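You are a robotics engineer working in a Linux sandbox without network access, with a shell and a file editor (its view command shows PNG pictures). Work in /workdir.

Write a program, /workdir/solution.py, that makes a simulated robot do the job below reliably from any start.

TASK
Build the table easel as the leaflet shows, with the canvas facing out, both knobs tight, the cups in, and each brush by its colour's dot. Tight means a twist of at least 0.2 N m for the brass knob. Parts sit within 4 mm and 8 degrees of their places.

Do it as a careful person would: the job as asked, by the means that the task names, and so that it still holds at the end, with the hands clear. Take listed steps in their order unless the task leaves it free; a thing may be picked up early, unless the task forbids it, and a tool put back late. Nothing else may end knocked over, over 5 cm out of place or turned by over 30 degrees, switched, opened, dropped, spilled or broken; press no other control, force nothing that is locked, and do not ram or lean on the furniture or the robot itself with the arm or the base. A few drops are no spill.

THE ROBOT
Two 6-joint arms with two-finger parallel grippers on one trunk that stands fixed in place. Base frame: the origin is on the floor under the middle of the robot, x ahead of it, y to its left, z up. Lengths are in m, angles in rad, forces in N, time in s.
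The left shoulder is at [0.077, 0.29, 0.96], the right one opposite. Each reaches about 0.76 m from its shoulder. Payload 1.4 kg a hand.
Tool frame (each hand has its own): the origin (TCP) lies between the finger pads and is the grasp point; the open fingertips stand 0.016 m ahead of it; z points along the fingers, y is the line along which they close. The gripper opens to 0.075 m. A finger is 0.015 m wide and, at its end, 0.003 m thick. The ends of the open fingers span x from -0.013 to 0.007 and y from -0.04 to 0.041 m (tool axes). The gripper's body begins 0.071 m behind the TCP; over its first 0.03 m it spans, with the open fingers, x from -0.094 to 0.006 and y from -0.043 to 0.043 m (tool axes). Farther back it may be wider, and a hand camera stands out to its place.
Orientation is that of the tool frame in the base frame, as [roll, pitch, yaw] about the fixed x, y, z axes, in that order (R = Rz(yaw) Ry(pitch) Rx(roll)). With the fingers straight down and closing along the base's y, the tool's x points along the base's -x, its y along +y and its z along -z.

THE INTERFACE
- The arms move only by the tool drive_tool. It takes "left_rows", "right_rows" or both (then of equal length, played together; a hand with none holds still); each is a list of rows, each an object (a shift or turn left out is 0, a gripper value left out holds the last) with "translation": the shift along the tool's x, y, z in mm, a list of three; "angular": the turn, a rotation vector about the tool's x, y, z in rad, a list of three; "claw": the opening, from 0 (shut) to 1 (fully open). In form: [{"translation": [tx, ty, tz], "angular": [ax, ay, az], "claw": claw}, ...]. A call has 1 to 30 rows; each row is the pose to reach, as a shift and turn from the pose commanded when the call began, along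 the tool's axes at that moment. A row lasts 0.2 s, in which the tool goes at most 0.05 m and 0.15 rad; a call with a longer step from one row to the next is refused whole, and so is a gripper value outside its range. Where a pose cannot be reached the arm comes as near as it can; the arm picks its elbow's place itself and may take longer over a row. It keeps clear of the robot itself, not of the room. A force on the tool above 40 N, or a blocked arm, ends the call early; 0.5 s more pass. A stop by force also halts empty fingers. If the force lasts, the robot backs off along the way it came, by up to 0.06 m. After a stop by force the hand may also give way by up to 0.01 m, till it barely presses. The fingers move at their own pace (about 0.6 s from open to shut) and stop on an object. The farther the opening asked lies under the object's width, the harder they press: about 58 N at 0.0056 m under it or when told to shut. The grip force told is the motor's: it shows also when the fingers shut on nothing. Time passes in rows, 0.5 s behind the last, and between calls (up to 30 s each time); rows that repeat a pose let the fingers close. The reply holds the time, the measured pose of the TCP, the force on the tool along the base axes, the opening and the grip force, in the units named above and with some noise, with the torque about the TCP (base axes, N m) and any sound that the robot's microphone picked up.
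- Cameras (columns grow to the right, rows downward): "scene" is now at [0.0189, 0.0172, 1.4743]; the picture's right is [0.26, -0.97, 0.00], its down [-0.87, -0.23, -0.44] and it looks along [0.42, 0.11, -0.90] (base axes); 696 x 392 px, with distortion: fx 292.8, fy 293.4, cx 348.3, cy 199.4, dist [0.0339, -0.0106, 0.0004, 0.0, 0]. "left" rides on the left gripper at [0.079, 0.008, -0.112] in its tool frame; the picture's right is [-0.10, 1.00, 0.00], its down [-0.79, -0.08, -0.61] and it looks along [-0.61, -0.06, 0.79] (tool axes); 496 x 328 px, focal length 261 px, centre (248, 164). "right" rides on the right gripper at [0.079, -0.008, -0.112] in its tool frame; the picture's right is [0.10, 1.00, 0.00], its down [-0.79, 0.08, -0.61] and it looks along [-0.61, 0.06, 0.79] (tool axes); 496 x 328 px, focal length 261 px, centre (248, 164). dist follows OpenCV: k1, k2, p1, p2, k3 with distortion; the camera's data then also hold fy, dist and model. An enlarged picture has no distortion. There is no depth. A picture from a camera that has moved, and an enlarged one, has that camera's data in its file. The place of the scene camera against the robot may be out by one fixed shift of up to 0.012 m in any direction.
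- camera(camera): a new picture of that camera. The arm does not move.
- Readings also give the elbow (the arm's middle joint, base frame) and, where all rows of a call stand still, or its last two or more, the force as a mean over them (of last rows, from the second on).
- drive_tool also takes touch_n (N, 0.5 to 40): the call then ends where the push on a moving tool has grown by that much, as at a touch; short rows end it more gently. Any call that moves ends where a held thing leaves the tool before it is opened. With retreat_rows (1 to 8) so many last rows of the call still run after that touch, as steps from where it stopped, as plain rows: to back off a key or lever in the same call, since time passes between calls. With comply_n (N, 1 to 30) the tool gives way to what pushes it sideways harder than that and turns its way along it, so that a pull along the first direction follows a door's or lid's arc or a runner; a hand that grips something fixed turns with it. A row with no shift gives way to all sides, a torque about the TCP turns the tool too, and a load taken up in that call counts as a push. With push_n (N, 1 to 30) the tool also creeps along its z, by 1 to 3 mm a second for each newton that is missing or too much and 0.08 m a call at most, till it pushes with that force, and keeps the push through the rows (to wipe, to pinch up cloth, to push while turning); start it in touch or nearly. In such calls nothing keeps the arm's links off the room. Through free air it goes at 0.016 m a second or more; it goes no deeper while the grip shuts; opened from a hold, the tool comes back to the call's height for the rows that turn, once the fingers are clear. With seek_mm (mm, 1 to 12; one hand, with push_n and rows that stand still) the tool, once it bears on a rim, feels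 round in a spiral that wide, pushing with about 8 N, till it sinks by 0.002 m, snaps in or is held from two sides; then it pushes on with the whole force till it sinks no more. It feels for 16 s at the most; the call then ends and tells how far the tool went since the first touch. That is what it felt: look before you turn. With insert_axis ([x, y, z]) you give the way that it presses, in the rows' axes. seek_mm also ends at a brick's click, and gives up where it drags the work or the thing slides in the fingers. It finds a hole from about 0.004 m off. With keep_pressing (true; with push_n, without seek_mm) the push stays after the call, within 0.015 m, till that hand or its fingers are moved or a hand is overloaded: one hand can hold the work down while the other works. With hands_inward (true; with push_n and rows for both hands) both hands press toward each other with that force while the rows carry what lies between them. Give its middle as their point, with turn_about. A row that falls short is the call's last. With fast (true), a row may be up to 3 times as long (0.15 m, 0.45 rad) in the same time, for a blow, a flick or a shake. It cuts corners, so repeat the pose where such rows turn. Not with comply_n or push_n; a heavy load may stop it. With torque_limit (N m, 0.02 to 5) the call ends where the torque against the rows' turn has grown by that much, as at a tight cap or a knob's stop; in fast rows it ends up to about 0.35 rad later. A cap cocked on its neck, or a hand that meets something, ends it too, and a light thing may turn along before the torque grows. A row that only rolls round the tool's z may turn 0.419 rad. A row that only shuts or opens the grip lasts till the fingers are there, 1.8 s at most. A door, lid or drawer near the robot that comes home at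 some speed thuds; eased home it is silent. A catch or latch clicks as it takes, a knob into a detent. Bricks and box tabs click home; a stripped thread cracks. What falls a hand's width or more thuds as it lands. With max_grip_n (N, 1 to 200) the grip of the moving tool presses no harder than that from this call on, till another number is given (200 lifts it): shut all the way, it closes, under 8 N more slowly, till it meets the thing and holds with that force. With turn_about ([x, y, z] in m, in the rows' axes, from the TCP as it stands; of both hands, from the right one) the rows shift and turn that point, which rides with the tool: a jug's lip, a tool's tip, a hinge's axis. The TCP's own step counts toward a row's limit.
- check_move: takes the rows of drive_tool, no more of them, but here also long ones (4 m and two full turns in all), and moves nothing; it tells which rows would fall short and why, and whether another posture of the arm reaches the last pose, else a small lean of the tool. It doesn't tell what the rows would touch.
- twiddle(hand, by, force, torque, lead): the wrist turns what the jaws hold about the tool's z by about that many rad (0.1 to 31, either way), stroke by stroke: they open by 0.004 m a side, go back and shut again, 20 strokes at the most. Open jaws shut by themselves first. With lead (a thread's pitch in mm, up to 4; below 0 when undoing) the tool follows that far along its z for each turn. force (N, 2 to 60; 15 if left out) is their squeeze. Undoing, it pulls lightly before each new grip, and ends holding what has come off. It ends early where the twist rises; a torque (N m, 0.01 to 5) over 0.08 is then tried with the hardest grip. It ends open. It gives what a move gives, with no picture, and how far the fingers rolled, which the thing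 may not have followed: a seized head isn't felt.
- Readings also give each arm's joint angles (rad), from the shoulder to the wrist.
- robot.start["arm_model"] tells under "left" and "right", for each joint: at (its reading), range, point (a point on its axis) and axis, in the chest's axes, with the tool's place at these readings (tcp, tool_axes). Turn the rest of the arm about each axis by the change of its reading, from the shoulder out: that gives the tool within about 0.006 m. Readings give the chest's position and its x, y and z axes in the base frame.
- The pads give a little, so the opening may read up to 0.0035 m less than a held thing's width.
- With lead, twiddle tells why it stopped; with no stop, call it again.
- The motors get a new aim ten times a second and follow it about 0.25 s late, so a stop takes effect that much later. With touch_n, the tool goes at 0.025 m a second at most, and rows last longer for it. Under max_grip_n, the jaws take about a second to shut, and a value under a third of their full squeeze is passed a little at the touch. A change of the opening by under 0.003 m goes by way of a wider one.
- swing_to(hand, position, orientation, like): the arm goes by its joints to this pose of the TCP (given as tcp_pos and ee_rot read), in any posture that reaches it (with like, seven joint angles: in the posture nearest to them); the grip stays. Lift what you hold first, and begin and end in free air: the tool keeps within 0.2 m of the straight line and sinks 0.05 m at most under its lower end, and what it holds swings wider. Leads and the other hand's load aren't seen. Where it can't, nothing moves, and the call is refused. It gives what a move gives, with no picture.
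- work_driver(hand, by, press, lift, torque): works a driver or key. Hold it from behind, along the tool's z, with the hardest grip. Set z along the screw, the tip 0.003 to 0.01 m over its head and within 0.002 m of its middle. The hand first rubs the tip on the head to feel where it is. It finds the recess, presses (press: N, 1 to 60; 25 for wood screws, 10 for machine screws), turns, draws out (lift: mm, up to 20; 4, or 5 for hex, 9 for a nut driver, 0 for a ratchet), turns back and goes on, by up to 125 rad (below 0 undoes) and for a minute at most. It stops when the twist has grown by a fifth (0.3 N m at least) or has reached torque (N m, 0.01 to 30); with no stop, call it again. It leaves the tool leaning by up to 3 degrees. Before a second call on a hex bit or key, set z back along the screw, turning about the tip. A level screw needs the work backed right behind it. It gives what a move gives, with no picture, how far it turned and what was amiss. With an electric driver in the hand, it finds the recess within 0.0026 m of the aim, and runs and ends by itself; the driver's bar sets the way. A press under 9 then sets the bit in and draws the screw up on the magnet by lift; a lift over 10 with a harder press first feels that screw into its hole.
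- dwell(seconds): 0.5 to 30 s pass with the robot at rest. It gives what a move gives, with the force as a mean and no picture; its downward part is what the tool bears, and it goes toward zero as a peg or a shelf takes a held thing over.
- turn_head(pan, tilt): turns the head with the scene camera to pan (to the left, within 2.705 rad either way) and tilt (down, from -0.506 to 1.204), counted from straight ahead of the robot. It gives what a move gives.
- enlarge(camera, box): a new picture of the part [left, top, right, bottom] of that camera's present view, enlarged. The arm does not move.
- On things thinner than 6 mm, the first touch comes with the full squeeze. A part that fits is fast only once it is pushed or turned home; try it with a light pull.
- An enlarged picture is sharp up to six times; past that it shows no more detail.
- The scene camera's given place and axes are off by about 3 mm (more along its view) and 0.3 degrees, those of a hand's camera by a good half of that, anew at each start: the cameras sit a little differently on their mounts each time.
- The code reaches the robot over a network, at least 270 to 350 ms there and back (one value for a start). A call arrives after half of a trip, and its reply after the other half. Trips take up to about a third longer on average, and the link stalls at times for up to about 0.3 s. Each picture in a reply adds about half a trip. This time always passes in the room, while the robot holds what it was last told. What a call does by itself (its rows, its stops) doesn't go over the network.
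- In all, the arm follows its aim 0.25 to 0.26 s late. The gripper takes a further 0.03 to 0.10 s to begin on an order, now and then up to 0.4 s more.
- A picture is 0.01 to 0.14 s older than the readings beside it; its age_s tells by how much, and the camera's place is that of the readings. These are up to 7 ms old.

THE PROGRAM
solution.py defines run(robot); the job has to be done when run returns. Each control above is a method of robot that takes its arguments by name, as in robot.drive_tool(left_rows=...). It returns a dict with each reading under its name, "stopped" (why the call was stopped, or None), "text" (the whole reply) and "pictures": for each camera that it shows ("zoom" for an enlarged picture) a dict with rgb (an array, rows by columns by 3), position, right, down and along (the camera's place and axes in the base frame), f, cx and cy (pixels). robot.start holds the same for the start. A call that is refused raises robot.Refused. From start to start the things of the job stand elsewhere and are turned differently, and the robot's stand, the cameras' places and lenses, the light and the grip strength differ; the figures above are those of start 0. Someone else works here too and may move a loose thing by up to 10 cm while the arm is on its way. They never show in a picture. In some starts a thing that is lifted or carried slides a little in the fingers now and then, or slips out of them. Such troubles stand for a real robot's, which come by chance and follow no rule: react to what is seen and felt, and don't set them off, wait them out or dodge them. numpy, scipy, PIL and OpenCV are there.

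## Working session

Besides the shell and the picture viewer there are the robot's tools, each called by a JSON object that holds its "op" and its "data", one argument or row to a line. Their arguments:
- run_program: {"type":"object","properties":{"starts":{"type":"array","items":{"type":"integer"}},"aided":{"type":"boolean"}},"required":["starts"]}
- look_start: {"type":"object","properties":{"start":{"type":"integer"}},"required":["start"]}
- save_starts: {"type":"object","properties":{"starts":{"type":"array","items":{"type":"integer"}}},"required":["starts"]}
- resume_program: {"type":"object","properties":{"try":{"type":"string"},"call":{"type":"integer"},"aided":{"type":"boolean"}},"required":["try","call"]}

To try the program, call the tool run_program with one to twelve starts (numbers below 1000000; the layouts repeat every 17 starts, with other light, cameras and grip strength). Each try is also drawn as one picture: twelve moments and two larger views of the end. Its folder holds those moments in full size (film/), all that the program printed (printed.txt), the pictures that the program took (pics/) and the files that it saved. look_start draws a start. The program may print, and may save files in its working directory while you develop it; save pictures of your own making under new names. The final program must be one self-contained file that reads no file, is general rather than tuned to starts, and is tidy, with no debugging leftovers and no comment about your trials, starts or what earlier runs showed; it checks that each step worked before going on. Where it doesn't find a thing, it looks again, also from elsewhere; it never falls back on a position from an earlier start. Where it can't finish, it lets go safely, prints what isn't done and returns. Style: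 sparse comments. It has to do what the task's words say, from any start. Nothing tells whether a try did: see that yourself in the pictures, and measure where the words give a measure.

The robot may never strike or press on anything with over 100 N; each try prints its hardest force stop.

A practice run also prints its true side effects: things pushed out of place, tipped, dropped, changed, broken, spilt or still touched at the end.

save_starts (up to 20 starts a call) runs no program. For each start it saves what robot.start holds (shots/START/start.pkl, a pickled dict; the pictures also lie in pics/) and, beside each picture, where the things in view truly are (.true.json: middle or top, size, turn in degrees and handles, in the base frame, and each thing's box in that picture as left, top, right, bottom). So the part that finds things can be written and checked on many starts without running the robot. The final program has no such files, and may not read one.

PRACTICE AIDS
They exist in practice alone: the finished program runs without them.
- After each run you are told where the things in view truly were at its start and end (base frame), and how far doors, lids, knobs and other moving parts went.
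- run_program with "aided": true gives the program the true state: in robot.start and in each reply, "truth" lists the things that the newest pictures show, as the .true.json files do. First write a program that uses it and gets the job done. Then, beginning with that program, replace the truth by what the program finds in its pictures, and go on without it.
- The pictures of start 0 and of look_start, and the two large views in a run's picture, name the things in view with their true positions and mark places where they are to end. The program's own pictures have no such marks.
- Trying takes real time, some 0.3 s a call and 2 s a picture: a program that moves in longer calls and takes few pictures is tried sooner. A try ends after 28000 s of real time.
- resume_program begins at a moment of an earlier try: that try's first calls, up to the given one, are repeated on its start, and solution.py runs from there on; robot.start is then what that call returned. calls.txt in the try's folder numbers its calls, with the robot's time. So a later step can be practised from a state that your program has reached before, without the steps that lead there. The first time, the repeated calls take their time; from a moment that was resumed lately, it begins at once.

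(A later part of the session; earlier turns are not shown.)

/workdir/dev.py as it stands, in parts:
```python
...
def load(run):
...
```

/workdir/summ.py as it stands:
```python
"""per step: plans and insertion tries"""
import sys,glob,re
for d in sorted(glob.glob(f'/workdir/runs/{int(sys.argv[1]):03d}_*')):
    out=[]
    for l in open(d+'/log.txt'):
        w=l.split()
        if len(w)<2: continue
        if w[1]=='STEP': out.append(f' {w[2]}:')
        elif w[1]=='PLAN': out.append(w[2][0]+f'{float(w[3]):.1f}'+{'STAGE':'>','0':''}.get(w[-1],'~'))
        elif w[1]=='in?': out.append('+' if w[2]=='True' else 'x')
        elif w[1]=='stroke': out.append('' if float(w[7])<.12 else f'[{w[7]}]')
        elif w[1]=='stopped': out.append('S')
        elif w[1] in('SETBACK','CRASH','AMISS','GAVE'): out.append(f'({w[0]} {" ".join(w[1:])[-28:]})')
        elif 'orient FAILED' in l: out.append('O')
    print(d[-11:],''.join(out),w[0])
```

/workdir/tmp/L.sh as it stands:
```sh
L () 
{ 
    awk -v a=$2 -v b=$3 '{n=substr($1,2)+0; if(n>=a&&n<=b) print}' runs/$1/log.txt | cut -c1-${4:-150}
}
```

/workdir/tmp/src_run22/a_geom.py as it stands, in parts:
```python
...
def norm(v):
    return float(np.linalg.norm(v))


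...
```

{"op": "run_program", "data": {
  "starts": [39,30,24,20],
  "aided": true
}}

```text
start 39: the program ran to its end; ended at 1976 s after 918 calls; force stops 0; side effects: none; picture: runs/022_start39/film.png
truly, at the start (base frame, m): easel upright middle [0.54, -0.19, 0.863], turned -90.0 degrees; ledge peg middle [0.344, -0.22, 0.756], turned -90.0 degrees; easel upright middle [0.47, -0.19, 0.863], turned -90.0 degrees; ledge peg middle [0.344, -0.28, 0.756], turned -90.0 degrees; bottom brace middle [0.44, 0.19, 0.765], turned 0.0 degrees; canvas ledge middle [0.44, 0.254, 0.771], turned 0.0 degrees; canvas clamp middle [0.48, 0.334, 0.761], turned 1.0 degrees; top rail middle [0.44, 0.39, 0.764], turned 0.0 degrees; painted canvas middle [0.55, -0.325, 0.799], turned -90.0 degrees; dipping cup middle [0.256, -0.177, 0.755], turned 88.0 degrees; dipping cup middle [0.414, -0.224, 0.769], turned 79.0 degrees; red stencil brush middle [0.475, -0.345, 0.802], turned -90.0 degrees; yellow stencil brush middle [0.475, -0.255, 0.802], turned -90.0 degrees; green stencil brush middle [0.475, -0.39, 0.802], turned -90.0 degrees; blue stencil brush middle [0.475, -0.3, 0.802], turned -90.0 degrees; brass knob middle [0.391, -0.322, 0.756], turned -166.0 degrees
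truly, at the end (base frame, m): easel upright middle [0.468, -0.071, 0.868], turned -90.0 degrees; ledge peg middle [0.467, 0.069, 0.807], turned -86.0 degrees; easel upright middle [0.469, 0.069, 0.868], turned -90.0 degrees; ledge peg middle [0.465, -0.071, 0.807], turned -87.0 degrees; bottom brace middle [0.47, -0.001, 0.783], turned -90.0 degrees; canvas ledge middle [0.462, -0.001, 0.825], turned -90.0 degrees; canvas clamp middle [0.461, -0.001, 0.928], turned -90.0 degrees; top rail middle [0.467, -0.001, 0.964], turned -90.0 degrees; painted canvas middle [0.453, 0.0, 0.876], turned -90.0 degrees; dipping cup middle [0.377, -0.03, 0.777], turned -95.0 degrees; dipping cup middle [0.377, 0.03, 0.777], turned 94.0 degrees; red stencil brush middle [0.378, 0.117, 0.81], turned -29.0 degrees; yellow stencil brush middle [0.377, 0.079, 0.81], turned 30.0 degrees; green stencil brush middle [0.376, -0.081, 0.81], turned -45.0 degrees; blue stencil brush middle [0.376, -0.119, 0.81], turned -30.0 degrees; brass knob middle [0.467, 0.069, 0.976], turned -161.0 degrees
left upright: it does not go in

start 30: the program ran to its end; ended at 1693 s after 847 calls; force stops 1, the hardest at 40 N; side effects: none; picture: runs/022_start30/film.png
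truly, at the start (base frame, m): easel upright middle [0.59, -0.19, 0.863], turned -90.0 degrees; ledge peg middle [0.394, -0.22, 0.756], turned -90.0 degrees; easel upright middle [0.52, -0.19, 0.863], turned -90.0 degrees; ledge peg middle [0.394, -0.28, 0.756], turned -90.0 degrees; bottom brace middle [0.49, 0.19, 0.765], turned 0.0 degrees; canvas ledge middle [0.49, 0.254, 0.771], turned 0.0 degrees; canvas clamp middle [0.495, 0.478, 0.746], turned 174.0 degrees; top rail middle [0.49, 0.39, 0.764], turned 0.0 degrees; painted canvas middle [0.6, -0.325, 0.799], turned -90.0 degrees; dipping cup middle [0.45, -0.215, 0.769], turned -90.0 degrees; dipping cup middle [0.483, -0.278, 0.769], turned -126.0 degrees; red stencil brush middle [0.525, -0.345, 0.802], turned -90.0 degrees; yellow stencil brush middle [0.525, -0.255, 0.802], turned -90.0 degrees; green stencil brush middle [0.525, -0.39, 0.802], turned -90.0 degrees; blue stencil brush middle [0.525, -0.3, 0.802], turned -90.0 degrees; brass knob middle [0.476, -0.338, 0.756], turned 173.0 degrees
truly, at the end (base frame, m): easel upright middle [0.518, -0.071, 0.868], turned -91.0 degrees; ledge peg middle [0.517, 0.069, 0.807], turned -87.0 degrees; easel upright middle [0.519, 0.069, 0.868], turned -90.0 degrees; ledge peg middle [0.515, -0.071, 0.807], turned -85.0 degrees; bottom brace middle [0.52, -0.001, 0.783], turned -90.0 degrees; canvas ledge middle [0.513, -0.001, 0.825], turned -90.0 degrees; canvas clamp middle [0.511, -0.001, 0.929], turned -90.0 degrees; top rail middle [0.518, -0.001, 0.964], turned -90.0 degrees; painted canvas middle [0.504, 0.0, 0.876], turned -90.0 degrees; dipping cup middle [0.427, 0.029, 0.777], turned -88.0 degrees; dipping cup middle [0.427, -0.031, 0.777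], turned -111.0 degrees; red stencil brush middle [0.428, 0.117, 0.81], turned -45.0 degrees; yellow stencil brush middle [0.428, 0.079, 0.81], turned 30.0 degrees; green stencil brush middle [0.426, -0.081, 0.81], turned -46.0 degrees; blue stencil brush middle [0.427, -0.118, 0.81], turned -30.0 degrees; brass knob middle [0.517, -0.071, 0.976], turned -174.0 degrees
right peg: stopped in row 7 (right hand): the force on the tool passed its limit at 40 N (the readings are from after the stop); the commanded pose is now the measured one

start 24: the program ran to its end; ended at 1734 s after 851 calls; force stops 0; side effects: none; picture: runs/022_start24/film.png
truly, at the start (base frame, m): easel upright middle [0.59, -0.09, 0.863], turned -90.0 degrees; ledge peg middle [0.394, -0.12, 0.756], turned -90.0 degrees; easel upright middle [0.52, -0.09, 0.863], turned -90.0 degrees; ledge peg middle [0.394, -0.18, 0.756], turned -90.0 degrees; bottom brace middle [0.49, 0.29, 0.765], turned 0.0 degrees; canvas ledge middle [0.49, 0.354, 0.771], turned 0.0 degrees; top rail middle [0.49, 0.49, 0.764], turned 0.0 degrees; painted canvas middle [0.6, -0.225, 0.799], turned -90.0 degrees; dipping cup middle [0.471, -0.103, 0.769], turned -63.0 degrees; dipping cup middle [0.45, -0.177, 0.769], turned -90.0 degrees; red stencil brush middle [0.525, -0.245, 0.802], turned -90.0 degrees; yellow stencil brush middle [0.525, -0.155, 0.802], turned -90.0 degrees; green stencil brush middle [0.525, -0.29, 0.802], turned -90.0 degrees; blue stencil brush middle [0.525, -0.2, 0.802], turned -90.0 degrees; brass knob middle [0.445, -0.24, 0.756], turned 90.0 degrees; brass knob middle [0.348, -0.327, 0.752], turned -10.0 degrees
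truly, at the end (base frame, m): easel upright middle [0.519, 0.029, 0.868], turned -91.0 degrees; ledge peg middle [0.515, 0.029, 0.807], turned -85.0 degrees; easel upright middle [0.519, 0.169, 0.868], turned -90.0 degrees; ledge peg middle [0.516, 0.169, 0.807], turned -86.0 degrees; bottom brace middle [0.52, 0.099, 0.783], turned -90.0 degrees; canvas ledge middle [0.513, 0.099, 0.825], turned -90.0 degrees; canvas clamp middle [0.512, 0.099, 0.929], turned -90.0 degrees; top rail middle [0.518, 0.099, 0.964], turned -91.0 degrees; painted canvas middle [0.504, 0.099, 0.876], turned -90.0 degrees; dipping cup middle [0.427, 0.13, 0.777], turned -18.0 degrees; dipping cup middle [0.427, 0.069, 0.777], turned -42.0 degrees; red stencil brush middle [0.427, 0.217, 0.81], turned -30.0 degrees; yellow stencil brush middle [0.427, 0.179, 0.81], turned 0.0 degrees; green stencil brush middle [0.426, 0.019, 0.81], turned -60.0 degrees; blue stencil brush middle [0.426, -0.019, 0.81], turned -45.0 degrees; brass knob middle [0.517, 0.029, 0.976], turned 101.0 degrees
right cup: it is not where it was

start 20: the program ran to its end; ended at 1874 s after 875 calls; force stops 0; side effects: none; picture: runs/022_start20/film.png
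truly, at the start (base frame, m): easel upright middle [0.54, -0.14, 0.863], turned -90.0 degrees; ledge peg middle [0.344, -0.17, 0.756], turned -90.0 degrees; easel upright middle [0.47, -0.14, 0.863], turned -90.0 degrees; ledge peg middle [0.344, -0.23, 0.756], turned -90.0 degrees; bottom brace middle [0.44, 0.24, 0.765], turned 0.0 degrees; canvas ledge middle [0.44, 0.304, 0.771], turned 0.0 degrees; canvas clamp middle [0.44, 0.387, 0.761], turned -180.0 degrees; top rail middle [0.44, 0.44, 0.764], turned 0.0 degrees; painted canvas middle [0.55, -0.275, 0.799], turned -90.0 degrees; dipping cup middle [0.4, -0.165, 0.769], turned -90.0 degrees; dipping cup middle [0.4, -0.227, 0.769], turned -90.0 degrees; red stencil brush middle [0.475, -0.295, 0.802], turned -90.0 degrees; yellow stencil brush middle [0.475, -0.205, 0.802], turned -90.0 degrees; green stencil brush middle [0.475, -0.34, 0.802], turned -90.0 degrees; blue stencil brush middle [0.475, -0.25, 0.802], turned -90.0 degrees; brass knob middle [0.438, -0.28, 0.756], turned 16.0 degrees
truly, at the end (base frame, m): easel upright middle [0.468, -0.02, 0.868], turned -91.0 degrees; ledge peg middle [0.467, 0.119, 0.807], turned -94.0 degrees; easel upright middle [0.469, 0.119, 0.868], turned -90.0 degrees; ledge peg middle [0.465, -0.02, 0.807], turned -86.0 degrees; bottom brace middle [0.47, 0.049, 0.783], turned -90.0 degrees; canvas ledge middle [0.463, 0.049, 0.825], turned -90.0 degrees; canvas clamp middle [0.461, 0.049, 0.928], turned -90.0 degrees; top rail middle [0.467, 0.049, 0.964], turned -90.0 degrees; painted canvas middle [0.453, 0.048, 0.876], turned -90.0 degrees; dipping cup middle [0.377, 0.019, 0.777], turned -75.0 degrees; dipping cup middle [0.377, 0.079, 0.777], turned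 -74.0 degrees; red stencil brush middle [0.377, 0.167, 0.81], turned -30.0 degrees; yellow stencil brush middle [0.377, 0.13, 0.81], turned 30.0 degrees; green stencil brush middle [0.376, -0.03, 0.81], turned -60.0 degrees; blue stencil brush middle [0.376, -0.068, 0.81], turned -43.0 degrees; brass knob middle [0.468, 0.119, 0.976], turned -3.0 degrees
```

```bash
cd /workdir && python summ.py 22; grep -c "follow FAILED" runs/022*/log.txt;  grep -c "UNSURE" runs/022*/log.txt; grep -h "stroke" runs/022*/log.txt | awk '$8>0.12 || $10=="True"' | cut -c1-150
```

```text
022_start20  0: 1:r1.4+ 2:r1.3+ 3:l2.2+ 4:l5.0~+l1.1+ 5:r4.3~+r1.3+ 6:l2.5+ 7:r1.7+ 8:l2.2>l1.6+ 9:l1.1+ 10:r1.7+ 11:S[0.14][0.78][0.74] 12:r1.6+ 13:S[0.14][0.61][0.60] 14:r1.2+ 15:r1.1+ 16:r2.0+ 17:r2.0+ 18:r1.6+ 19:r1.6+ 20: #875
022_start24  0: 1:l1.4+ 2:r1.4+ 3:l2.7+ 4:r2.5+ 5:r2.4+ 6:l2.7+ 7:r3.7+ 8:l4.0+ 9:l1.4+ 10:r1.4+ 11:[0.31][0.39] 12:r1.8+ 13:S[0.14][0.69][0.57] 14:l1.2+ 15:r1.2(#684 t cup it is not where it was)l1.3+ 16:r2.2+ 17:r2.1+ 18:r1.7+ 19:r1.7+ 20: #851
022_start30  0: 1:r1.4+ 2:r1.3+ 3:l3.7+ 4:r2.4+ 5:r2.2S(#203 pose is now the measured one)r2.8+ 6:l3.1+ 7:r3.4+ 8:l2.2>l1.9+ 9:l1.5+ 10:r1.1+ 11:S[0.14][0.39][0.40] 12:r1.7+ 13:S[0.14][0.70][0.86] 14:r1.2+ 15:r1.2+ 16:r2.1+ 17:r2.0+ 18:r1.7+ 19:r1.7+ 20: #847
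022_start39  0: 1:r1.3++++++(#124 ft upright it does not go in)l1.3+ 2:r1.2+ 3:l2.8+ 4:r4.3+ 5:r4.2+ 6:l2.2+ 7:r1.7+ 8:l1.3+ 9:l1.2+ 10:r1.7+ 11:[0.43][0.39] 12:r1.6+ 13:S[0.14][0.32][0.48] 14:r1.1+ 15:r1.8>r1.6x+ 16:r2.0+ 17:r1.9+ 18:r1.6+ 19:r1.6+ 20: #918
runs/022_start20/log.txt:4
runs/022_start24/log.txt:14
runs/022_start30/log.txt:4
runs/022_start39/log.txt:1
runs/022_start20/log.txt:0
runs/022_start24/log.txt:1
runs/022_start30/log.txt:1
runs/022_start39/log.txt:0
#533  stroke 16 True now -35 twist 0.14 snug False T [0.3 -0.8 -0.7] w 24.10 60.00 height -0.00
#538  stroke 17 True now -21 twist 0.78 snug True T [0.0 0.2 8.3] w 24.20 59.70 height -0.00
#543  stroke 18 True now -21 twist 0.74 snug True T [-0.7 -1.0 7.9] w 24.20 60.30 height -0.06
#662  stroke 17 True now 42 twist 0.14 snug False T [0.4 0.2 -0.1] w 24.10 59.60 height 0.02
#667  stroke 18 True now 21 twist 0.61 snug True T [2.0 0.8 6.6] w 24.20 59.90 height 0.17
#672  stroke 19 True now 21 twist 0.60 snug True T [1.6 1.0 6.5] w 24.20 60.20 height 0.12
#504  stroke 16 True now -84 twist 0.31 snug False T [0.0 0.4 3.6] w 24.20 52.20 height -0.00
#509  stroke 17 True now -28 twist 0.39 snug True T [-0.6 -1.0 4.4] w 24.20 51.50 height -0.12
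#633  stroke 18 True now -56 twist 0.14 snug False T [-0.4 0.0 0.1] w 24.60 51.70 height -0.00
#638  stroke 19 True now -35 twist 0.69 snug True T [0.9 -0.1 7.4] w 24.60 51.30 height -0.49
#643  stroke 20 True now -42 twist 0.57 snug True T [0.0 -1.0 6.2] w 24.60 52.30 height -0.56
#521  stroke 17 True now -42 twist 0.14 snug False T [0.0 -0.4 0.8] w 24.20 58.80 height -0.00
#526  stroke 18 True now -42 twist 0.39 snug True T [-1.3 0.1 4.4] w 24.20 59.10 height -0.02
#531  stroke 19 True now -42 twist 0.40 snug True T [-1.0 -0.2 4.5] w 24.20 58.50 height -0.08
#653  stroke 18 True now 28 twist 0.14 snug False T [0.1 -0.2 -0.2] w 24.80 59.30 height -0.06
#658  stroke 19 True now 21 twist 0.70 snug True T [2.6 -1.0 7.5] w 24.80 58.80 height -0.10
#663  stroke 20 True now 21 twist 0.86 snug True T [1.9 2.5 9.1] w 24.20 58.90 height -0.13
#547  stroke 16 True now -91 twist 0.43 snug False T [0.2 -0.2 4.8] w 24.20 54.20 height -0.00
#553  stroke 17 True now -35 twist 0.39 snug True T [1.3 -0.1 4.4] w 24.00 54.00 height -0.01
#677  stroke 16 True now 28 twist 0.14 snug False T [0.1 0.6 0.5] w 24.50 54.20 height -0.00
#683  stroke 17 True now 14 twist 0.32 snug True T [-0.6 0.6 3.7] w 24.00 54.20 height -0.08
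#688  stroke 18 True now 14 twist 0.48 snug True T [0.6 -0.1 5.3] w 24.70 53.80 height -0.09
```

View /workdir/runs/022_start39/film.png

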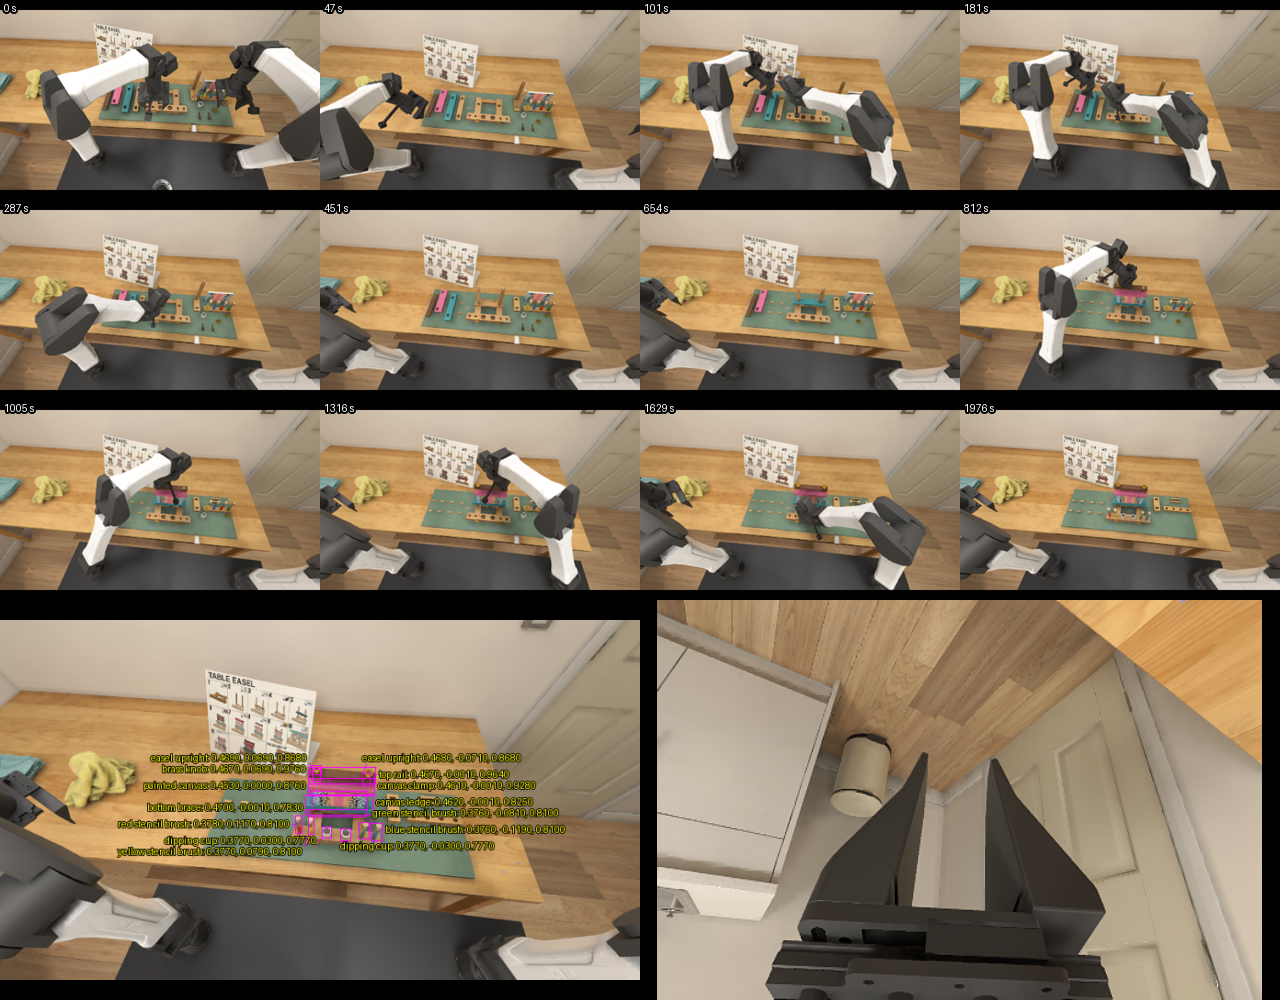

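```bash
cd /workdir && . tmp/L.sh; L 022_start39 50 150 190 | grep -v "reach \[\|orient" | head -120
```

```text
#50   follow upright r98:0.99/0.1 col 0.94 x2 0.03 [-0.2 0.0 -0.0 0.7 0.5 0.3]
#50      true [0.0 -190.0 114.0] err [-0.1 0.2 0.2] tilt 0.2/0 dyaw -0.6
#52 gripped 19.20 20.00 54.10 [-1.1 -0.2 -0.3]
#53   lift [0.0 0.1 -0.5 1.0 4.5 2.5]
#54   follow upright r52:0.99/0.2 col 0.69 x2 0.35 [-1.2 -0.9 0.0 -7.9 6.4 0.2]
#54      true [-1.0 -188.0 147.0] err [0.5 -0.4 1.0] tilt 1.1/1 dyaw -0.1
#54   route 1
#58   follow upright r52:0.97/0.1 s0:0.00/0.0 col 0.69 x2 0.05 [-0.8 0.1 -0.0 0.1 4.6 0.0]
#58      true [-2.0 69.0 158.0] err [2.2 0.5 -1.6] tilt 0.8/0 dyaw -0.3
#58   doubt 4.72
#61   follow upright l76:0.77/0.3 col 0.95 x2 1.06 [-0.5 -0.3 1.6 0.9 -11.4 -1.6]
#61      true [-2.0 69.0 158.0] err [0.4 0.1 0.0] tilt 0.3/0 dyaw -0.4
#62   follow upright l104:0.85/0.3 col 0.92 x2 0.27 [0.1 0.1 -0.2 0.2 -2.7 -5.8]
#62      true [-2.0 69.0 158.0] err [0.4 0.1 -0.3] tilt 0.2/0 dyaw -0.8
#62   doubt 2.29
#65   follow upright l51:0.88/0.6 col 0.92 x2 0.12 [-0.1 0.2 0.1 1.4 2.0 0.0]
#65      true [-2.0 69.0 158.0] err [0.5 0.0 -0.2] tilt 0.2/0 dyaw -0.8
#66   follow upright l74:0.95/1.2 col 0.88 x2 0.22 [0.1 -0.1 -0.1 -0.7 -1.1 -1.9]
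#66      true [-2.0 69.0 158.0] err [0.3 0.1 -0.3] tilt 0.2/0 dyaw -0.9
#71   follow upright r51:0.95/-0.0 s0:0.00/0.0 l90:0.86/0.9 col 0.79 x2 1.22 [-0.3 0.5 1.3 3.2 3.7 -1.0]
#71      true [-1.0 69.0 145.0] err [-0.0 -0.1 2.1] tilt 0.6/1 dyaw -1.1
#71   hover 28.08 [-2.2 -1.7 0.0 -4.6 10.0 -0.3]
#72   rub 17.80 1.00 left 16.76 [-0.2 0.4 0.0 2.8 4.7 4.5] F [-1.4 -1.5 0.7] lag [1.0 8.9 -0.3 13.9 -3.9 -0.7]
#73   rub 12.76 2.00 left 8.49 [-0.6 0.9 0.0 8.7 4.4 4.4] F [-2.0 -2.4 -1.1] lag [0.3 11.1 -8.6 43.9 3.5 0.6]
#74   rub 4.49 3.00 left -0.30 [-1.0 1.0 0.0 12.4 8.3 1.4] F [-3.7 -5.1 1.8] lag [-0.4 13.1 3.3 47.7 14.6 6.9]
#75   rub -3.00 3.00 left -0.57 [-0.4 0.8 0.0 11.9 3.0 2.5] F [-2.9 -3.1 2.9] lag [-2.9 25.7 6.0 40.6 19.3 -1.9]
#76   rub -3.00 6.00 left -0.74 [-0.3 1.9 0.0 14.7 3.0 7.7] F [-2.7 -2.5 6.6] lag [-1.3 44.3 20.8 79.0 33.6 -2.3]
#77   rub -3.00 9.00 left -1.38 [-0.3 2.9 0.0 13.7 6.7 13.1] F [-3.3 -2.8 8.2] lag [-0.8 59.2 42.0 111.9 49.2 -2.4]
#78   relax 1.57 [0.8 1.4 0.0 9.2 4.4 9.5] F [-1.7 -1.7 0.7] lag [0.4 2.7 7.1 -8.5 7.5 -1.4]
#81   follow upright r51:0.98/0.1 s0:0.00/0.0 l60:0.86/0.7 col 0.79 x2 0.60 [0.3 1.7 0.4 7.2 -4.6 0.4]
#81      true [1.0 70.0 119.0] err [-0.6 1.1 2.2] tilt 0.8/1 dyaw -0.6
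#81   in? True 2.21 [0.5 2.6 0.0 14.3 -1.0 7.8]
#82   rub -1.79 5.00 left -0.38 [0.2 3.3 0.0 14.4 -2.7 9.8] F [-3.2 -4.2 5.7] lag [-3.7 38.6 16.0 71.0 31.4 -2.0]
#83   rub -3.00 5.00 left -0.51 [0.2 3.8 0.0 15.9 -2.2 14.0] F [-1.4 -3.4 5.2] lag [-2.0 38.5 15.7 68.1 28.8 -4.1]
#84   rub -3.00 8.00 left -1.00 [0.5 3.9 0.0 12.9 2.0 13.9] F [-2.6 -1.5 7.9] lag [-1.4 51.6 41.9 94.6 46.3 -0.7]
#85   rub -3.00 11.00 left -0.71 [0.6 6.1 0.0 21.8 -0.0 17.5] F [-2.3 -1.5 10.9] lag [-2.1 76.4 40.1 151.4 62.7 -0.8]
#86   relax 1.84 [0.1 4.2 0.0 15.2 -2.3 16.1] F [-2.3 -4.7 -0.1] lag [-2.5 5.0 1.4 -6.4 8.5 -2.2]
#89   follow upright r51:0.99/0.0 s0:0.00/0.0 l52:0.94/0.4 col 0.79 x2 0.72 [-0.1 0.5 0.5 2.1 6.4 9.2]
#89      true [1.0 70.0 119.0] err [-0.5 2.1 3.0] tilt 0.9/0 dyaw 0.3
#89   in? True 2.98 [0.1 3.7 0.0 14.9 3.4 21.7]
#90   rub -1.02 7.00 left 0.08 [-0.3 5.3 0.0 19.1 3.1 21.7] F [-0.8 -3.1 4.7] lag [-2.5 50.7 25.7 97.4 37.9 0.1]
#91   rub -3.00 7.00 left 0.29 [0.5 4.4 0.0 18.5 -1.4 19.6] F [-2.8 -1.4 6.5] lag [-2.0 53.1 22.5 95.8 42.2 -3.9]
#92   rub -3.00 10.00 left -0.21 [0.6 6.2 0.0 23.1 -1.9 21.9] F [-1.8 -1.7 9.4] lag [-2.5 69.6 39.4 135.2 57.0 -1.4]
#93   rub -3.00 13.00 left -1.31 [-0.9 6.8 0.0 20.0 4.7 27.1] F [-1.3 -3.1 12.1] lag [-2.7 86.6 58.1 165.6 73.0 -1.5]
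#94   relax 2.76 [1.0 3.7 0.0 18.2 -2.3 25.2] F [-1.1 -0.9 1.0] lag [2.5 11.3 -8.1 6.5 5.8 -7.5]
#97   follow upright r52:0.98/-0.0 s0:0.00/0.0 l54:0.96/0.3 col 0.79 x2 0.26 [-1.1 0.3 -0.1 -0.3 6.2 5.3]
#97      true [0.0 70.0 119.0] err [-0.1 2.0 2.9] tilt 0.9/0 dyaw 0.7
#97   in? True 2.86 [-0.2 3.7 0.0 15.9 1.5 28.3]
#98   rub -1.14 7.00 left -0.25 [-0.9 4.4 0.0 15.7 6.5 28.1] F [-2.6 -2.6 7.4] lag [-0.8 49.6 30.7 90.2 35.1 -1.4]
#99   rub -3.00 7.00 left -0.21 [-0.3 4.7 0.0 18.4 3.1 25.8] F [-4.8 -5.9 7.5] lag [-1.7 51.9 23.6 95.5 38.7 -2.8]
#100   rub -3.00 10.00 left -0.82 [-0.2 6.1 0.0 17.4 4.5 25.7] F [-3.6 -2.8 10.7] lag [-2.8 65.1 48.6 126.3 57.3 -1.1]
#101   rub -3.00 13.00 left -1.47 [-0.9 6.6 0.0 17.6 7.3 26.5] F [-2.1 -4.0 13.9] lag [-2.5 85.8 57.4 165.9 75.4 0.2]
#102   relax 2.31 [-0.4 4.8 0.0 11.6 4.7 22.1] F [-1.6 -2.1 1.2] lag [-1.3 4.7 7.3 -11.9 9.5 -0.7]
#105   follow upright r52:0.97/0.0 s0:0.00/0.0 l52:0.93/0.2 col 0.79 x2 0.23 [0.6 0.2 0.4 1.4 0.0 2.6]
#105      true [0.0 70.0 119.0] err [0.3 3.1 2.8] tilt 0.7/0 dyaw 0.3
#105   in? True 2.78 [0.1 4.3 0.0 11.4 3.1 22.4]
#106   rub -1.22 7.00 left -0.01 [0.8 5.1 0.0 15.1 1.8 24.7] F [-1.1 0.2 9.9] lag [-0.2 50.8 24.4 101.3 36.7 -6.4]
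#107   rub -3.00 7.00 left -0.05 [0.6 5.0 0.0 15.0 -0.3 25.1] F [-4.1 -6.0 6.7] lag [-2.9 51.9 24.6 94.0 40.1 -5.3]
#108   rub -3.00 10.00 left -0.35 [0.7 6.5 0.0 18.3 1.7 24.0] F [-1.9 -1.0 10.1] lag [-2.0 66.5 47.3 126.7 57.6 0.4]
#109   rub -3.00 13.00 left -1.00 [-0.3 6.9 0.0 16.5 6.1 28.2] F [-3.6 -3.7 14.5] lag [-2.3 86.7 58.3 164.8 74.3 -3.1]
#110   relax 3.12 [1.5 3.9 0.0 14.3 -0.8 24.6] F [-0.3 1.1 1.0] lag [2.0 10.5 -6.0 3.7 7.6 -5.5]
#113   follow upright r53:0.97/-0.0 s0:0.00/0.0 l54:0.94/0.1 col 0.79 x2 0.20 [-1.1 0.2 -0.3 -0.4 3.7 2.2]
#113      true [0.0 70.0 119.0] err [-0.1 2.5 2.8] tilt 0.6/0 dyaw 0.5
#113   in? True 2.84 [0.0 3.7 0.0 11.2 1.3 24.1]
#114   rub -1.16 7.00 left -0.58 [-0.6 4.7 0.0 12.3 6.5 25.3] F [-2.3 -2.3 7.1] lag [-0.9 48.1 32.2 89.1 35.6 -1.8]
#115   rub -3.00 7.00 left -0.62 [-0.1 4.7 0.0 11.7 4.6 21.3] F [-1.7 -1.6 7.9] lag [-2.5 47.6 31.9 86.4 42.2 -1.3]
#116   rub -3.00 10.00 left -0.24 [-1.2 7.7 0.0 19.2 4.6 27.2] F [-1.9 -1.1 10.5] lag [-4.6 69.8 40.2 131.3 54.6 -1.6]
#117   rub -3.00 13.00 left -1.27 [-1.1 7.5 0.0 20.0 7.3 29.5] F [-1.5 -3.7 12.5] lag [-0.6 87.4 54.5 169.6 72.6 -2.6]
#118   relax 2.62 [-1.3 5.9 0.0 18.1 2.2 26.5] F [-2.7 -6.0 1.9] lag [-1.9 9.9 -3.9 -2.1 9.1 -0.4]
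#121   follow upright r52:0.97/0.0 s0:0.00/0.0 l53:0.92/0.0 col 0.79 x2 0.16 [0.6 -0.0 0.3 0.8 -0.0 -0.5]
#121      true [0.0 70.0 119.0] err [-0.2 2.7 3.3] tilt 1.0/0 dyaw 0.4
#121   in? True 3.25 [-0.0 4.6 0.0 17.3 1.0 22.1]
#124 SETBACK left upright it does not go in
#125   follow base s128:0.97/-0.4 col 0.95 x2 0.21 [0.0 -0.1 -0.0 0.0 0.0 0.5]
#125 PLAN left 1.29 [-1.7 0.0 131.0] z [8.7 0.1 -5.0] jaws 36.00 seat 0.00 0
#126   route 2
#129   route 11
#132   follow upright l104:0.99/0.1 col 0.94 x2 4.67 [0.2 -2.0 -2.0 -13.9 17.8 2.4]
#132      true [0.0 70.0 119.0] err [2.5 2.7 1.0] tilt 1.2/0 dyaw 1.6
#134   follow upright l99:0.99/0.2 col 0.81 x2 0.46 [-0.3 0.5 -0.0 -0.7 -1.1 6.4]
#134      true [0.0 70.0 119.0] err [2.1 3.3 1.0] tilt 1.1/0 dyaw 1.9
#137 gripped 19.20 20.00 54.30 [-1.3 1.1 0.1]
#138   rub -2.61 3.00 left 1.27 [3.8 2.9 0.0 3.3 1.2 25.5] F [-1.4 0.2 3.0] lag [1.1 20.9 3.9 53.1 -19.2 2.4]
#139   rub -2.97 6.00 left 1.71 [7.2 3.0 0.0 5.8 -12.8 25.7] F [0.2 -1.1 5.7] lag [2.1 32.8 25.1 94.1 -40.9 3.1]
#140   rub -2.29 9.00 left 1.79 [7.7 2.6 0.0 6.5 -17.2 21.1] F [-2.0 0.2 9.1] lag [2.1 50.4 36.7 138.3 -50.4 3.0]
#141   relax -0.01 [4.1 3.0 0.0 9.1 -10.1 17.4] F [-2.3 1.4 0.9] lag [3.0 4.3 -4.6 2.8 0.4 -1.4]
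#143   follow upright l51:0.98/0.4 s0:0.00/0.0 col 0.69 x2 0.43 [-3.5 -0.3 -0.1 -1.2 23.0 3.8]
#143      true [0.0 70.0 119.0] err [1.5 1.7 -0.6] tilt 0.7/0 dyaw 0.3
#143   in? True -0.62 [0.4 2.4 0.0 6.7 11.3 19.5]
#147   follow upright l104:0.99/0.1 s0:0.00/0.0 col 0.94 x2 0.14 [-0.1 0.1 0.4 -4.4 -4.6 -0.6]
#147      true [0.0 70.0 119.0] err [0.9 2.3 -0.2] tilt 0.4/0 dyaw 1.3
#147 RESULT upright [0.4 2.5 -0.2 2.2 6.7 18.7]
#147 STEP 2 right upright real 555 cpu 32
#148   follow base s271:0.94/-0.4 col 0.97 x2 0.08 [-0.0 -0.1 -0.0 0.0 0.0 0.1]
#148 PLAN right 1.24 [-1.7 0.0 131.0] z [8.7 0.1 -5.0] jaws 36.00 seat 0.00 0
#149   route 51
```

```bash
cd /workdir && . tmp/L.sh; L 022_start30 186 235 190 | grep -v "orient" | head -70; echo; L 022_start24 678 700 190 | head -40; grep -ho "sound[^;]*;\|heard[^;]*" runs/022*/calls.txt | sort | uniq -c | head; sed -n 200,206p runs/022_start30/calls.txt | cut -c1-400
```

```text
#186   follow peg r16:0.92/-0.2 s22:0.95/0.0 col 0.97 x2 0.57 [-0.4 -0.1 0.0 -0.0 -2.6 -1.6]
#186      true [-37.0 70.0 60.0] err [1.0 0.3 -0.8] tilt 89.7/91
#186   hover 32.78 [0.0 0.5 1.0 -2.2 -5.2 -1.6]
#187   rub 23.00 1.00 left 21.81 [-0.0 -2.3 0.5 0.1 -1.9 -4.3] F [-0.8 0.0 -1.9] lag [-0.5 -5.8 -9.5 -7.7 -13.2 0.4]
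#188   rub 17.81 2.00 left 14.26 [-0.0 -2.3 0.9 0.0 -11.8 -10.0] F [-0.5 0.2 -2.2] lag [-6.5 -13.9 -8.9 -9.2 -13.8 -6.2]
#189   rub 10.26 3.00 left 7.42 [-0.0 -3.6 0.9 0.5 -9.1 -16.6] F [-0.5 0.9 -0.2] lag [-11.3 -13.4 -8.3 -34.4 -30.0 0.8]
#190   rub -3.00 3.00 left -3.47 [-0.0 -3.4 1.1 -2.9 -6.7 -13.7] F [-4.3 -0.3 -0.4] lag [-14.3 -9.6 -12.2 -37.0 -32.6 -3.0]
#191   relax -3.27 [-0.0 -3.8 1.4 -0.0 -5.1 -12.8] F [-0.1 1.2 -0.2] lag [-4.0 -1.2 -5.4 -8.8 -12.1 1.7]
#193 doubt upright 126 0.24
#193   follow upright r17:0.86/0.2 s126:0.82/0.6 col 0.95 x2 2.86 [0.5 0.4 0.8 14.6 23.9 -1.3]
#193      true [-2.0 68.0 59.0] err [-0.1 1.2 -0.1] tilt 89.9/90
#193   in? True 0.77 [-0.0 -0.0 -0.2 -15.5 -24.5 2.4]
#197   follow peg r27:0.68/0.2 s36:0.83/-0.4 col 0.95 x2 1.72 [-0.2 0.3 -1.6 0.0 -5.2 -13.0]
#197 follow FAILED upright r71:0.40/0.8 s128:0.31/0.5 col 0.96 x2 11.55 [0.0 0.0 0.0 0.0 0.0 0.0]
#197      true [-3.0 69.0 58.0] err [0.6 0.4 -0.7] tilt 89.6/92
#197 RESULT peg [-1.1 0.3 -1.8 -15.4 -29.0 -10.1]
#197 STEP 5 right peg real 587 cpu 44
#198   follow base s141:0.95/-0.3 col 0.97 x2 1.71 [0.5 -0.0 -0.0 0.0 0.0 -0.6]
#198   follow upright s67:0.75/0.3 col 0.94 x2 7.24 [-0.1 0.2 0.0 -7.9 -0.3 -2.3]
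#198 PLAN right 2.17 [-9.2 0.0 -21.2] z [7.0 5.1 -5.0] jaws 30.00 seat 0.00 0
#198   route 3
#201   follow peg r34:0.93/-0.1 col 0.75 x2 0.24 [0.1 -0.3 0.0 0.1 0.3 9.0]
#201      true [-126.0 -280.0 7.0] err [0.6 -0.3 -0.2] tilt 90.7/90
#202 stopped stopped in row 7 (right hand): the force on the tool passed its limit at 40 N (the readings are from after the stop); the commanded pose is now the measured one
#203 SETBACK right peg stopped in row 7 (right hand): the force on the tool passed its limit at 40 N (the readings are from after the stop); the commanded pose is now the measured one
#204   follow base s299:0.94/-0.4 col 0.98 x2 0.43 [0.1 -0.2 0.0 0.0 0.0 -0.8]
#204   follow upright s67:0.83/0.2 col 0.94 x2 1.14 [-0.0 0.0 -0.0 -3.7 0.9 -3.0]
#204 PLAN right 2.78 [-9.2 0.0 -21.2] z [7.0 5.1 -5.0] jaws 30.00 seat 0.00 0
#208   follow peg r34:0.91/0.1 col 0.75 x2 0.02 [0.1 -0.1 0.0 -0.0 0.8 -0.1]
#208      true [-126.0 -280.0 7.0] err [0.7 -0.3 -0.2] tilt 90.7/90
#209    reach [0.3 -0.9 -0.9]
#210 gripped 12.70 14.00 58.30 [-1.2 0.4 1.2]
#211   lift [-0.8 1.4 -0.5 -0.1 0.4 4.0]
#212   follow peg r17:0.89/0.0 col 0.75 x2 0.65 [0.2 0.1 1.2 0.1 -3.5 0.8]
#212      true [-125.0 -279.0 43.0] err [1.6 0.3 -0.7] tilt 90.3/90
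#212   route 13
#216   follow peg r16:0.97/-0.2 s29:0.93/-0.1 col 0.96 x2 0.20 [-0.6 -0.2 -0.1 -0.0 6.4 1.5]
#216   follow upright r114:0.85/0.3 s66:0.96/0.4 col 0.98 x2 8.86 [-0.8 -0.3 3.9 -0.1 -19.6 4.0]
#216      true [-49.0 -73.0 58.0] err [1.1 -0.0 -0.3] tilt 90.3/90
#216   doubt 0.33
#217    reach [0.5 -0.5 0.4]
#219   follow peg r16:0.97/-0.0 s31:0.87/0.3 col 0.96 x2 0.18 [0.1 -0.0 -0.0 -0.1 4.6 -0.7]
#219      true [-38.0 -69.0 58.0] err [1.2 -0.2 -0.5] tilt 90.2/91
#219   hover 33.63 [-0.0 2.1 -0.9 0.9 4.4 3.2]
#220   rub 23.00 1.00 left 21.40 [0.0 -1.1 0.2 -0.5 -0.3 -1.5] F [1.2 -0.4 -2.6] lag [1.6 -8.9 -1.9 -17.8 -15.5 -1.8]
#221   rub 17.40 2.00 left 13.38 [0.0 -1.3 0.7 -4.6 -9.7 -8.2] F [3.6 2.3 -5.5] lag [-3.9 -14.3 -3.4 -25.2 -15.0 -5.3]
#222   rub 9.38 3.00 left 6.90 [0.0 -1.8 0.7 -5.3 -12.8 -11.9] F [-2.4 0.2 -5.1] lag [-8.6 -15.7 -11.4 -38.2 -27.0 -2.6]
#223   rub -3.00 3.00 left -1.24 [0.0 -0.2 0.7 -1.1 -6.7 -4.8] F [-3.8 -0.4 -3.0] lag [-10.8 -9.6 -19.3 -41.8 -35.8 0.5]
#224   rub -3.00 3.00 left -1.31 [-0.0 0.5 0.3 2.5 -0.6 2.8] F [-3.2 -0.1 -0.2] lag [-9.0 -10.7 -18.3 -43.4 -40.9 -1.4]
#225   rub -3.00 5.00 left -1.64 [-0.0 0.3 0.2 6.7 4.5 0.9] F [-6.3 0.6 -0.7] lag [-15.2 -13.9 -28.9 -69.9 -58.4 4.1]
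#226   relax -2.32 [0.0 -1.2 0.2 3.5 4.9 -2.9] F [0.0 -0.5 -0.4] lag [-3.3 -1.2 -3.4 -15.6 -6.0 -1.9]
#228 doubt upright 125 0.15
#228   follow peg r12:0.48/0.2 s7:0.94/-0.0 col 0.75 x2 0.08 [0.1 0.0 -0.1 -0.0 0.5 -0.6]
#228   follow upright r34:0.80/0.2 s118:0.81/0.1 col 0.85 x2 0.99 [-0.0 -0.4 0.6 -22.1 16.5 -4.4]
#228      true [-3.0 -70.0 58.0] err [1.3 -0.1 -0.4] tilt 90.3/90
#228   in? True -0.56 [-0.0 0.2 -1.4 24.7 -11.2 3.8]
#232   follow peg r27:0.57/0.2 s36:0.72/-0.2 col 0.95 x2 1.05 [-0.9 -0.7 -0.6 0.1 -5.8 4.2]
#232 follow FAILED upright r71:0.68/-0.7 s130:0.12/0.5 col 0.95 x2 13.59 [0.0 0.0 0.0 0.0 0.0 0.0]
#232      true [-3.0 -71.0 58.0] err [0.3 0.3 -0.9] tilt 90.0/92
#232 RESULT peg [-0.4 -0.5 -2.0 24.8 -16.8 8.0]
#232 STEP 6 ledge real 694 cpu 49
#233   follow base s299:0.95/-0.4 col 0.98 x2 0.22 [0.2 0.0 -0.0 0.0 0.0 0.0]
#233   follow upright s65:0.73/-0.5 col 0.94 x2 26.60 [-0.2 -0.4 0.2 14.1 -5.3 1.6]
#233 PLAN left 3.07 [-8.3 -8.1 16.8] z [1.7 -5.7 -8.0] jaws 61.10 seat 0.53 0
#233   route 24

#680   route 1
#683   orient right 758 0.88 2.39 [-0.3 0.3 0.0 1.0 0.1 -2.4]
#683 follow FAILED cup r82:0.28/-0.7 col 0.54 x2 2.59 [0.0 0.0 0.0 0.0 0.0 0.0]
#684 SETBACK right cup it is not where it was
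#685   orient scene 738 0.92 0.42 [0.2 0.2 0.0 0.1 -0.0 -0.1]
#685   follow base s269:0.95/-0.3 col 0.98 x2 0.15 [0.1 0.1 -0.0 0.0 0.0 -0.1]
#685   orient scene 1622 0.89 1.70 [0.0 -0.0 -0.0 0.0 0.0 -0.0]
#689   orient scene 1442 0.90 1.59 [-0.0 0.1 0.0 0.0 0.1 -0.1]
#690   orient scene 1070 0.90 1.20 [0.0 -0.0 -0.0 0.0 -0.0 -0.0]
#691   orient scene 1988 0.90 0.71 [0.0 -0.0 0.0 0.0 0.0 -0.0]
#692   follow cup s124:0.87/-0.3 col 0.98 x2 0.02 [-0.2 0.1 0.4 -0.6 -0.3 -0.0]
#692 PLAN left 1.30 [-5.9 0.0 40.4] z [5.5 -1.5 -8.2] jaws 46.00 seat 0.00 0
#692   route 39
#695   orient left 404 0.88 0.96 [0.1 0.3 -0.4 1.2 0.6 0.8]
#695   follow cup l82:0.83/-0.3 col 0.98 x2 0.41 [-0.3 -0.7 -0.1 -0.2 -3.0 0.0]
#695      true [-125.0 -285.0 20.0] err [0.2 0.5 0.5] tilt 0.6/0
#696    reach [0.3 -0.8 1.4]
#697    reach [0.0 -0.1 0.4]
#698 gripped 28.50 30.00 52.50 [1.0 -0.7 0.5]
#699   lift [0.0 -0.0 -0.7 5.8 3.3 -0.2]
#700   orient left 416 0.89 1.57 [-0.3 0.0 0.2 0.6 1.1 -0.0]
#700   follow cup l82:0.68/-0.8 col 0.96 x2 1.12 [-0.7 1.7 0.8 27.4 8.3 0.0]
#700      true [-125.0 -286.0 56.0] err [-1.0 1.7 1.5] tilt 1.4/0
#700   route 13
200 350.3 s drive_tool
201 350.6 s camera
202 353.4 s drive_tool
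203 354.6 s swing_to
204 354.9 s enlarge
205 357.6 s drive_tool
206 358.0 s check_move
```

```bash
cd /workdir && cat > tmp/q.py <<'E'
from harness import *
C=load('22_30')
for n in (199,200,202,203,207,209,210):
    nm,kw,r=C[n]
    print(n,nm,{k:(len(v) if isinstance(v,list) else v) for k,v in kw.items()})
    if 'right_tcp_pos' in r: print('   ',*[f"{k[6:]}={np.round(r[k],3)}" for k in r if k.startswith('right') and 'elbow' not in k])
print(C[202][2]['text'][:900]); 
for r in C[202][1]['right_rows']: print(np.round(r['translation'],1),np.round(r['angular'],3))
# all large forces
for run in('22_30','22_39','22_24','22_20'):
    C=load(run); F=[(round(norm(r[h+'_force'])),n,h[0]) for n,(nm,kw,r) in enumerate(C) if isinstance(r,dict) and 'left_force' in r for h in('left','right')]
    print(run,sorted(F)[::-1][:14])
E
./py tmp/q.py
```

```text
199 check_move {'right_rows': 14}
200 drive_tool {'right_rows': 14}
    tcp_pos=[ 0.357 -0.277  0.795] ee_rot=[-3.142  0.738 -3.108] force=[-2.2 -1.3  2.4] torque=[0.01 0.08 0.06] gripper_width=0.03 finger_force=0.0 joint angles=[ 0.094  0.098  0.     2.775 -0.468  1.611  0.045] joints allow a turn about the tool's z of=[ 2.094 -2.269]
202 drive_tool {'right_rows': 7}
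    tcp_pos=[ 0.371 -0.278  0.758] ee_rot=[ 3.14   0.739 -3.101] force=[ 1.1 -2.4  0.7] torque=[-0.02  0.08  0.06] gripper_width=0.03 finger_force=0.0 joint angles=[ 0.079  0.358  0.     2.742 -0.695  1.595  0.03 ] joints allow a turn about the tool's z of=[ 2.094 -2.094]
203 swing_to {'hand': 'right', 'position': 3, 'orientation': 3, 'like': 7}
    tcp_pos=[ 0.371 -0.278  0.758] ee_rot=[ 3.14   0.739 -3.101] force=[ 0.3 -1.2 -0.7] torque=[-0.01  0.02  0.05] gripper_width=0.03 finger_force=0.1 joint angles=[ 0.079  0.358  0.     2.742 -0.695  1.595  0.028]
207 drive_tool {'right_rows': 3}
    tcp_pos=[ 0.358 -0.279  0.796] ee_rot=[ 3.14   0.74  -3.107] force=[-1.2  0.7  0.9] torque=[0.01 0.   0.02] gripper_width=0.03 finger_force=0.0 joint angles=[ 0.082  0.099  0.     2.77  -0.468  1.599  0.035] joints allow a turn about the tool's z of=[ 2.094 -2.094]
209 drive_tool {'right_rows': 7}
    tcp_pos=[ 0.373 -0.28   0.757] ee_rot=[ 3.138  0.744 -3.109] force=[-1.7  0.5  2.8] torque=[-0.05 -0.01 -0.04] gripper_width=0.03 finger_force=0.1 joint angles=[ 0.072  0.365  0.     2.738 -0.705  1.593  0.028] joints allow a turn about the tool's z of=[ 2.094 -2.094]
210 drive_tool {'right_rows': 2}
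    tcp_pos=[ 0.376 -0.28   0.758] ee_rot=[ 3.14   0.747 -3.1  ] force=[-1.   0.9  0.1] mean force=[-1.25  0.4   1.19] torque=[-0.05 -0.03 -0.04] gripper_width=0.013 finger_force=58.3 joint angles=[ 0.072  0.37   0.     2.731 -0.705  1.59   0.023] joints allow a turn about the tool's z of=[ 2.094 -2.094]
time_s: 353.4
left_tcp_pos: [0.2054, 0.5927, 1.0367]
left_ee_rot: [3.11, 0.466, -2.067]
left_force: [-0.2, 0.4, 1.6]
left_torque: [0.0, -0.02, -0.01]
left_gripper_width: 0.048
left_finger_force: 0.1
left_joint angles: [-1.096, -0.037, 0.0, 1.66, 1.052, 1.593, -0.019]
left_elbow: [0.0649, 0.3092, 1.2242]
right_tcp_pos: [0.371, -0.2783, 0.7577]
right_ee_rot: [3.14, 0.739, -3.101]
right_force: [1.1, -2.4, 0.7]
right_torque: [-0.02, 0.08, 0.06]
right_gripper_width: 0.0298
right_finger_force: 0.0
right_joint angles: [0.079, 0.358, 0.0, 2.742, -0.695, 1.595, 0.03]
right_elbow: [0.1719, -0.291, 1.2069]
right joints allow a turn about the tool's z of: [2.094, -2.094]
chest position: [0.0001, -0.0, 0.9601]
chest axes: [[1.0, 0.0, 0.0], [0.0, 1.0, 0.0], [0.0, 0.0, 1.0]]
head pan, tilt: [0.101, 1.0]
stops so far: 1, the hardest at 40 N
stopped in row 7 (right hand): the force on the tool passed its
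[ 1.  -0.4  5.3] [-0.003 -0.001 -0.002]
[ 2.  -0.8 10.6] [-0.007 -0.003 -0.005]
[ 3.  -1.1 15.8] [-0.01  -0.004 -0.007]
[ 5.2 -1.2 21.5] [-0.01  -0.004 -0.007]
[ 7.4 -1.4 27.1] [-0.01  -0.004 -0.007]
[ 9.5 -1.5 32.8] [-0.01  -0.004 -0.007]
[11.7 -1.6 38.4] [-0.01  -0.004 -0.007]
22_30 [(14, 611, 'r'), (14, 286, 'r'), (14, 153, 'l'), (13, 650, 'r'), (13, 606, 'r'), (13, 602, 'r'), (13, 598, 'r'), (13, 505, 'l'), (13, 291, 'r'), (13, 276, 'r'), (13, 253, 'l'), (12, 645, 'r'), (12, 624, 'r'), (12, 621, 'r')]
22_39 [(15, 109, 'r'), (15, 101, 'r'), (13, 117, 'r'), (13, 93, 'r'), (12, 523, 'l'), (12, 498, 'l'), (12, 380, 'l'), (12, 373, 'l'), (12, 349, 'r'), (12, 100, 'r'), (11, 619, 'r'), (11, 492, 'l'), (11, 423, 'l'), (11, 406, 'l')]
22_24 [(13, 776, 'r'), (13, 595, 'l'), (13, 318, 'r'), (13, 313, 'r'), (12, 737, 'r'), (12, 604, 'l'), (12, 584, 'l'), (12, 569, 'l'), (12, 565, 'l'), (12, 554, 'l'), (12, 73, 'l'), (11, 774, 'r'), (11, 751, 'r'), (11, 738, 'r')]
22_20 [(14, 319, 'r'), (14, 314, 'r'), (13, 611, 'r'), (13, 178, 'l'), (12, 659, 'r'), (12, 615, 'r'), (12, 152, 'l'), (12, 76, 'r'), (11, 655, 'r'), (11, 632, 'r'), (11, 588, 'r'), (11, 586, 'r'), (11, 437, 'r'), (11, 394, 'l')]
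```

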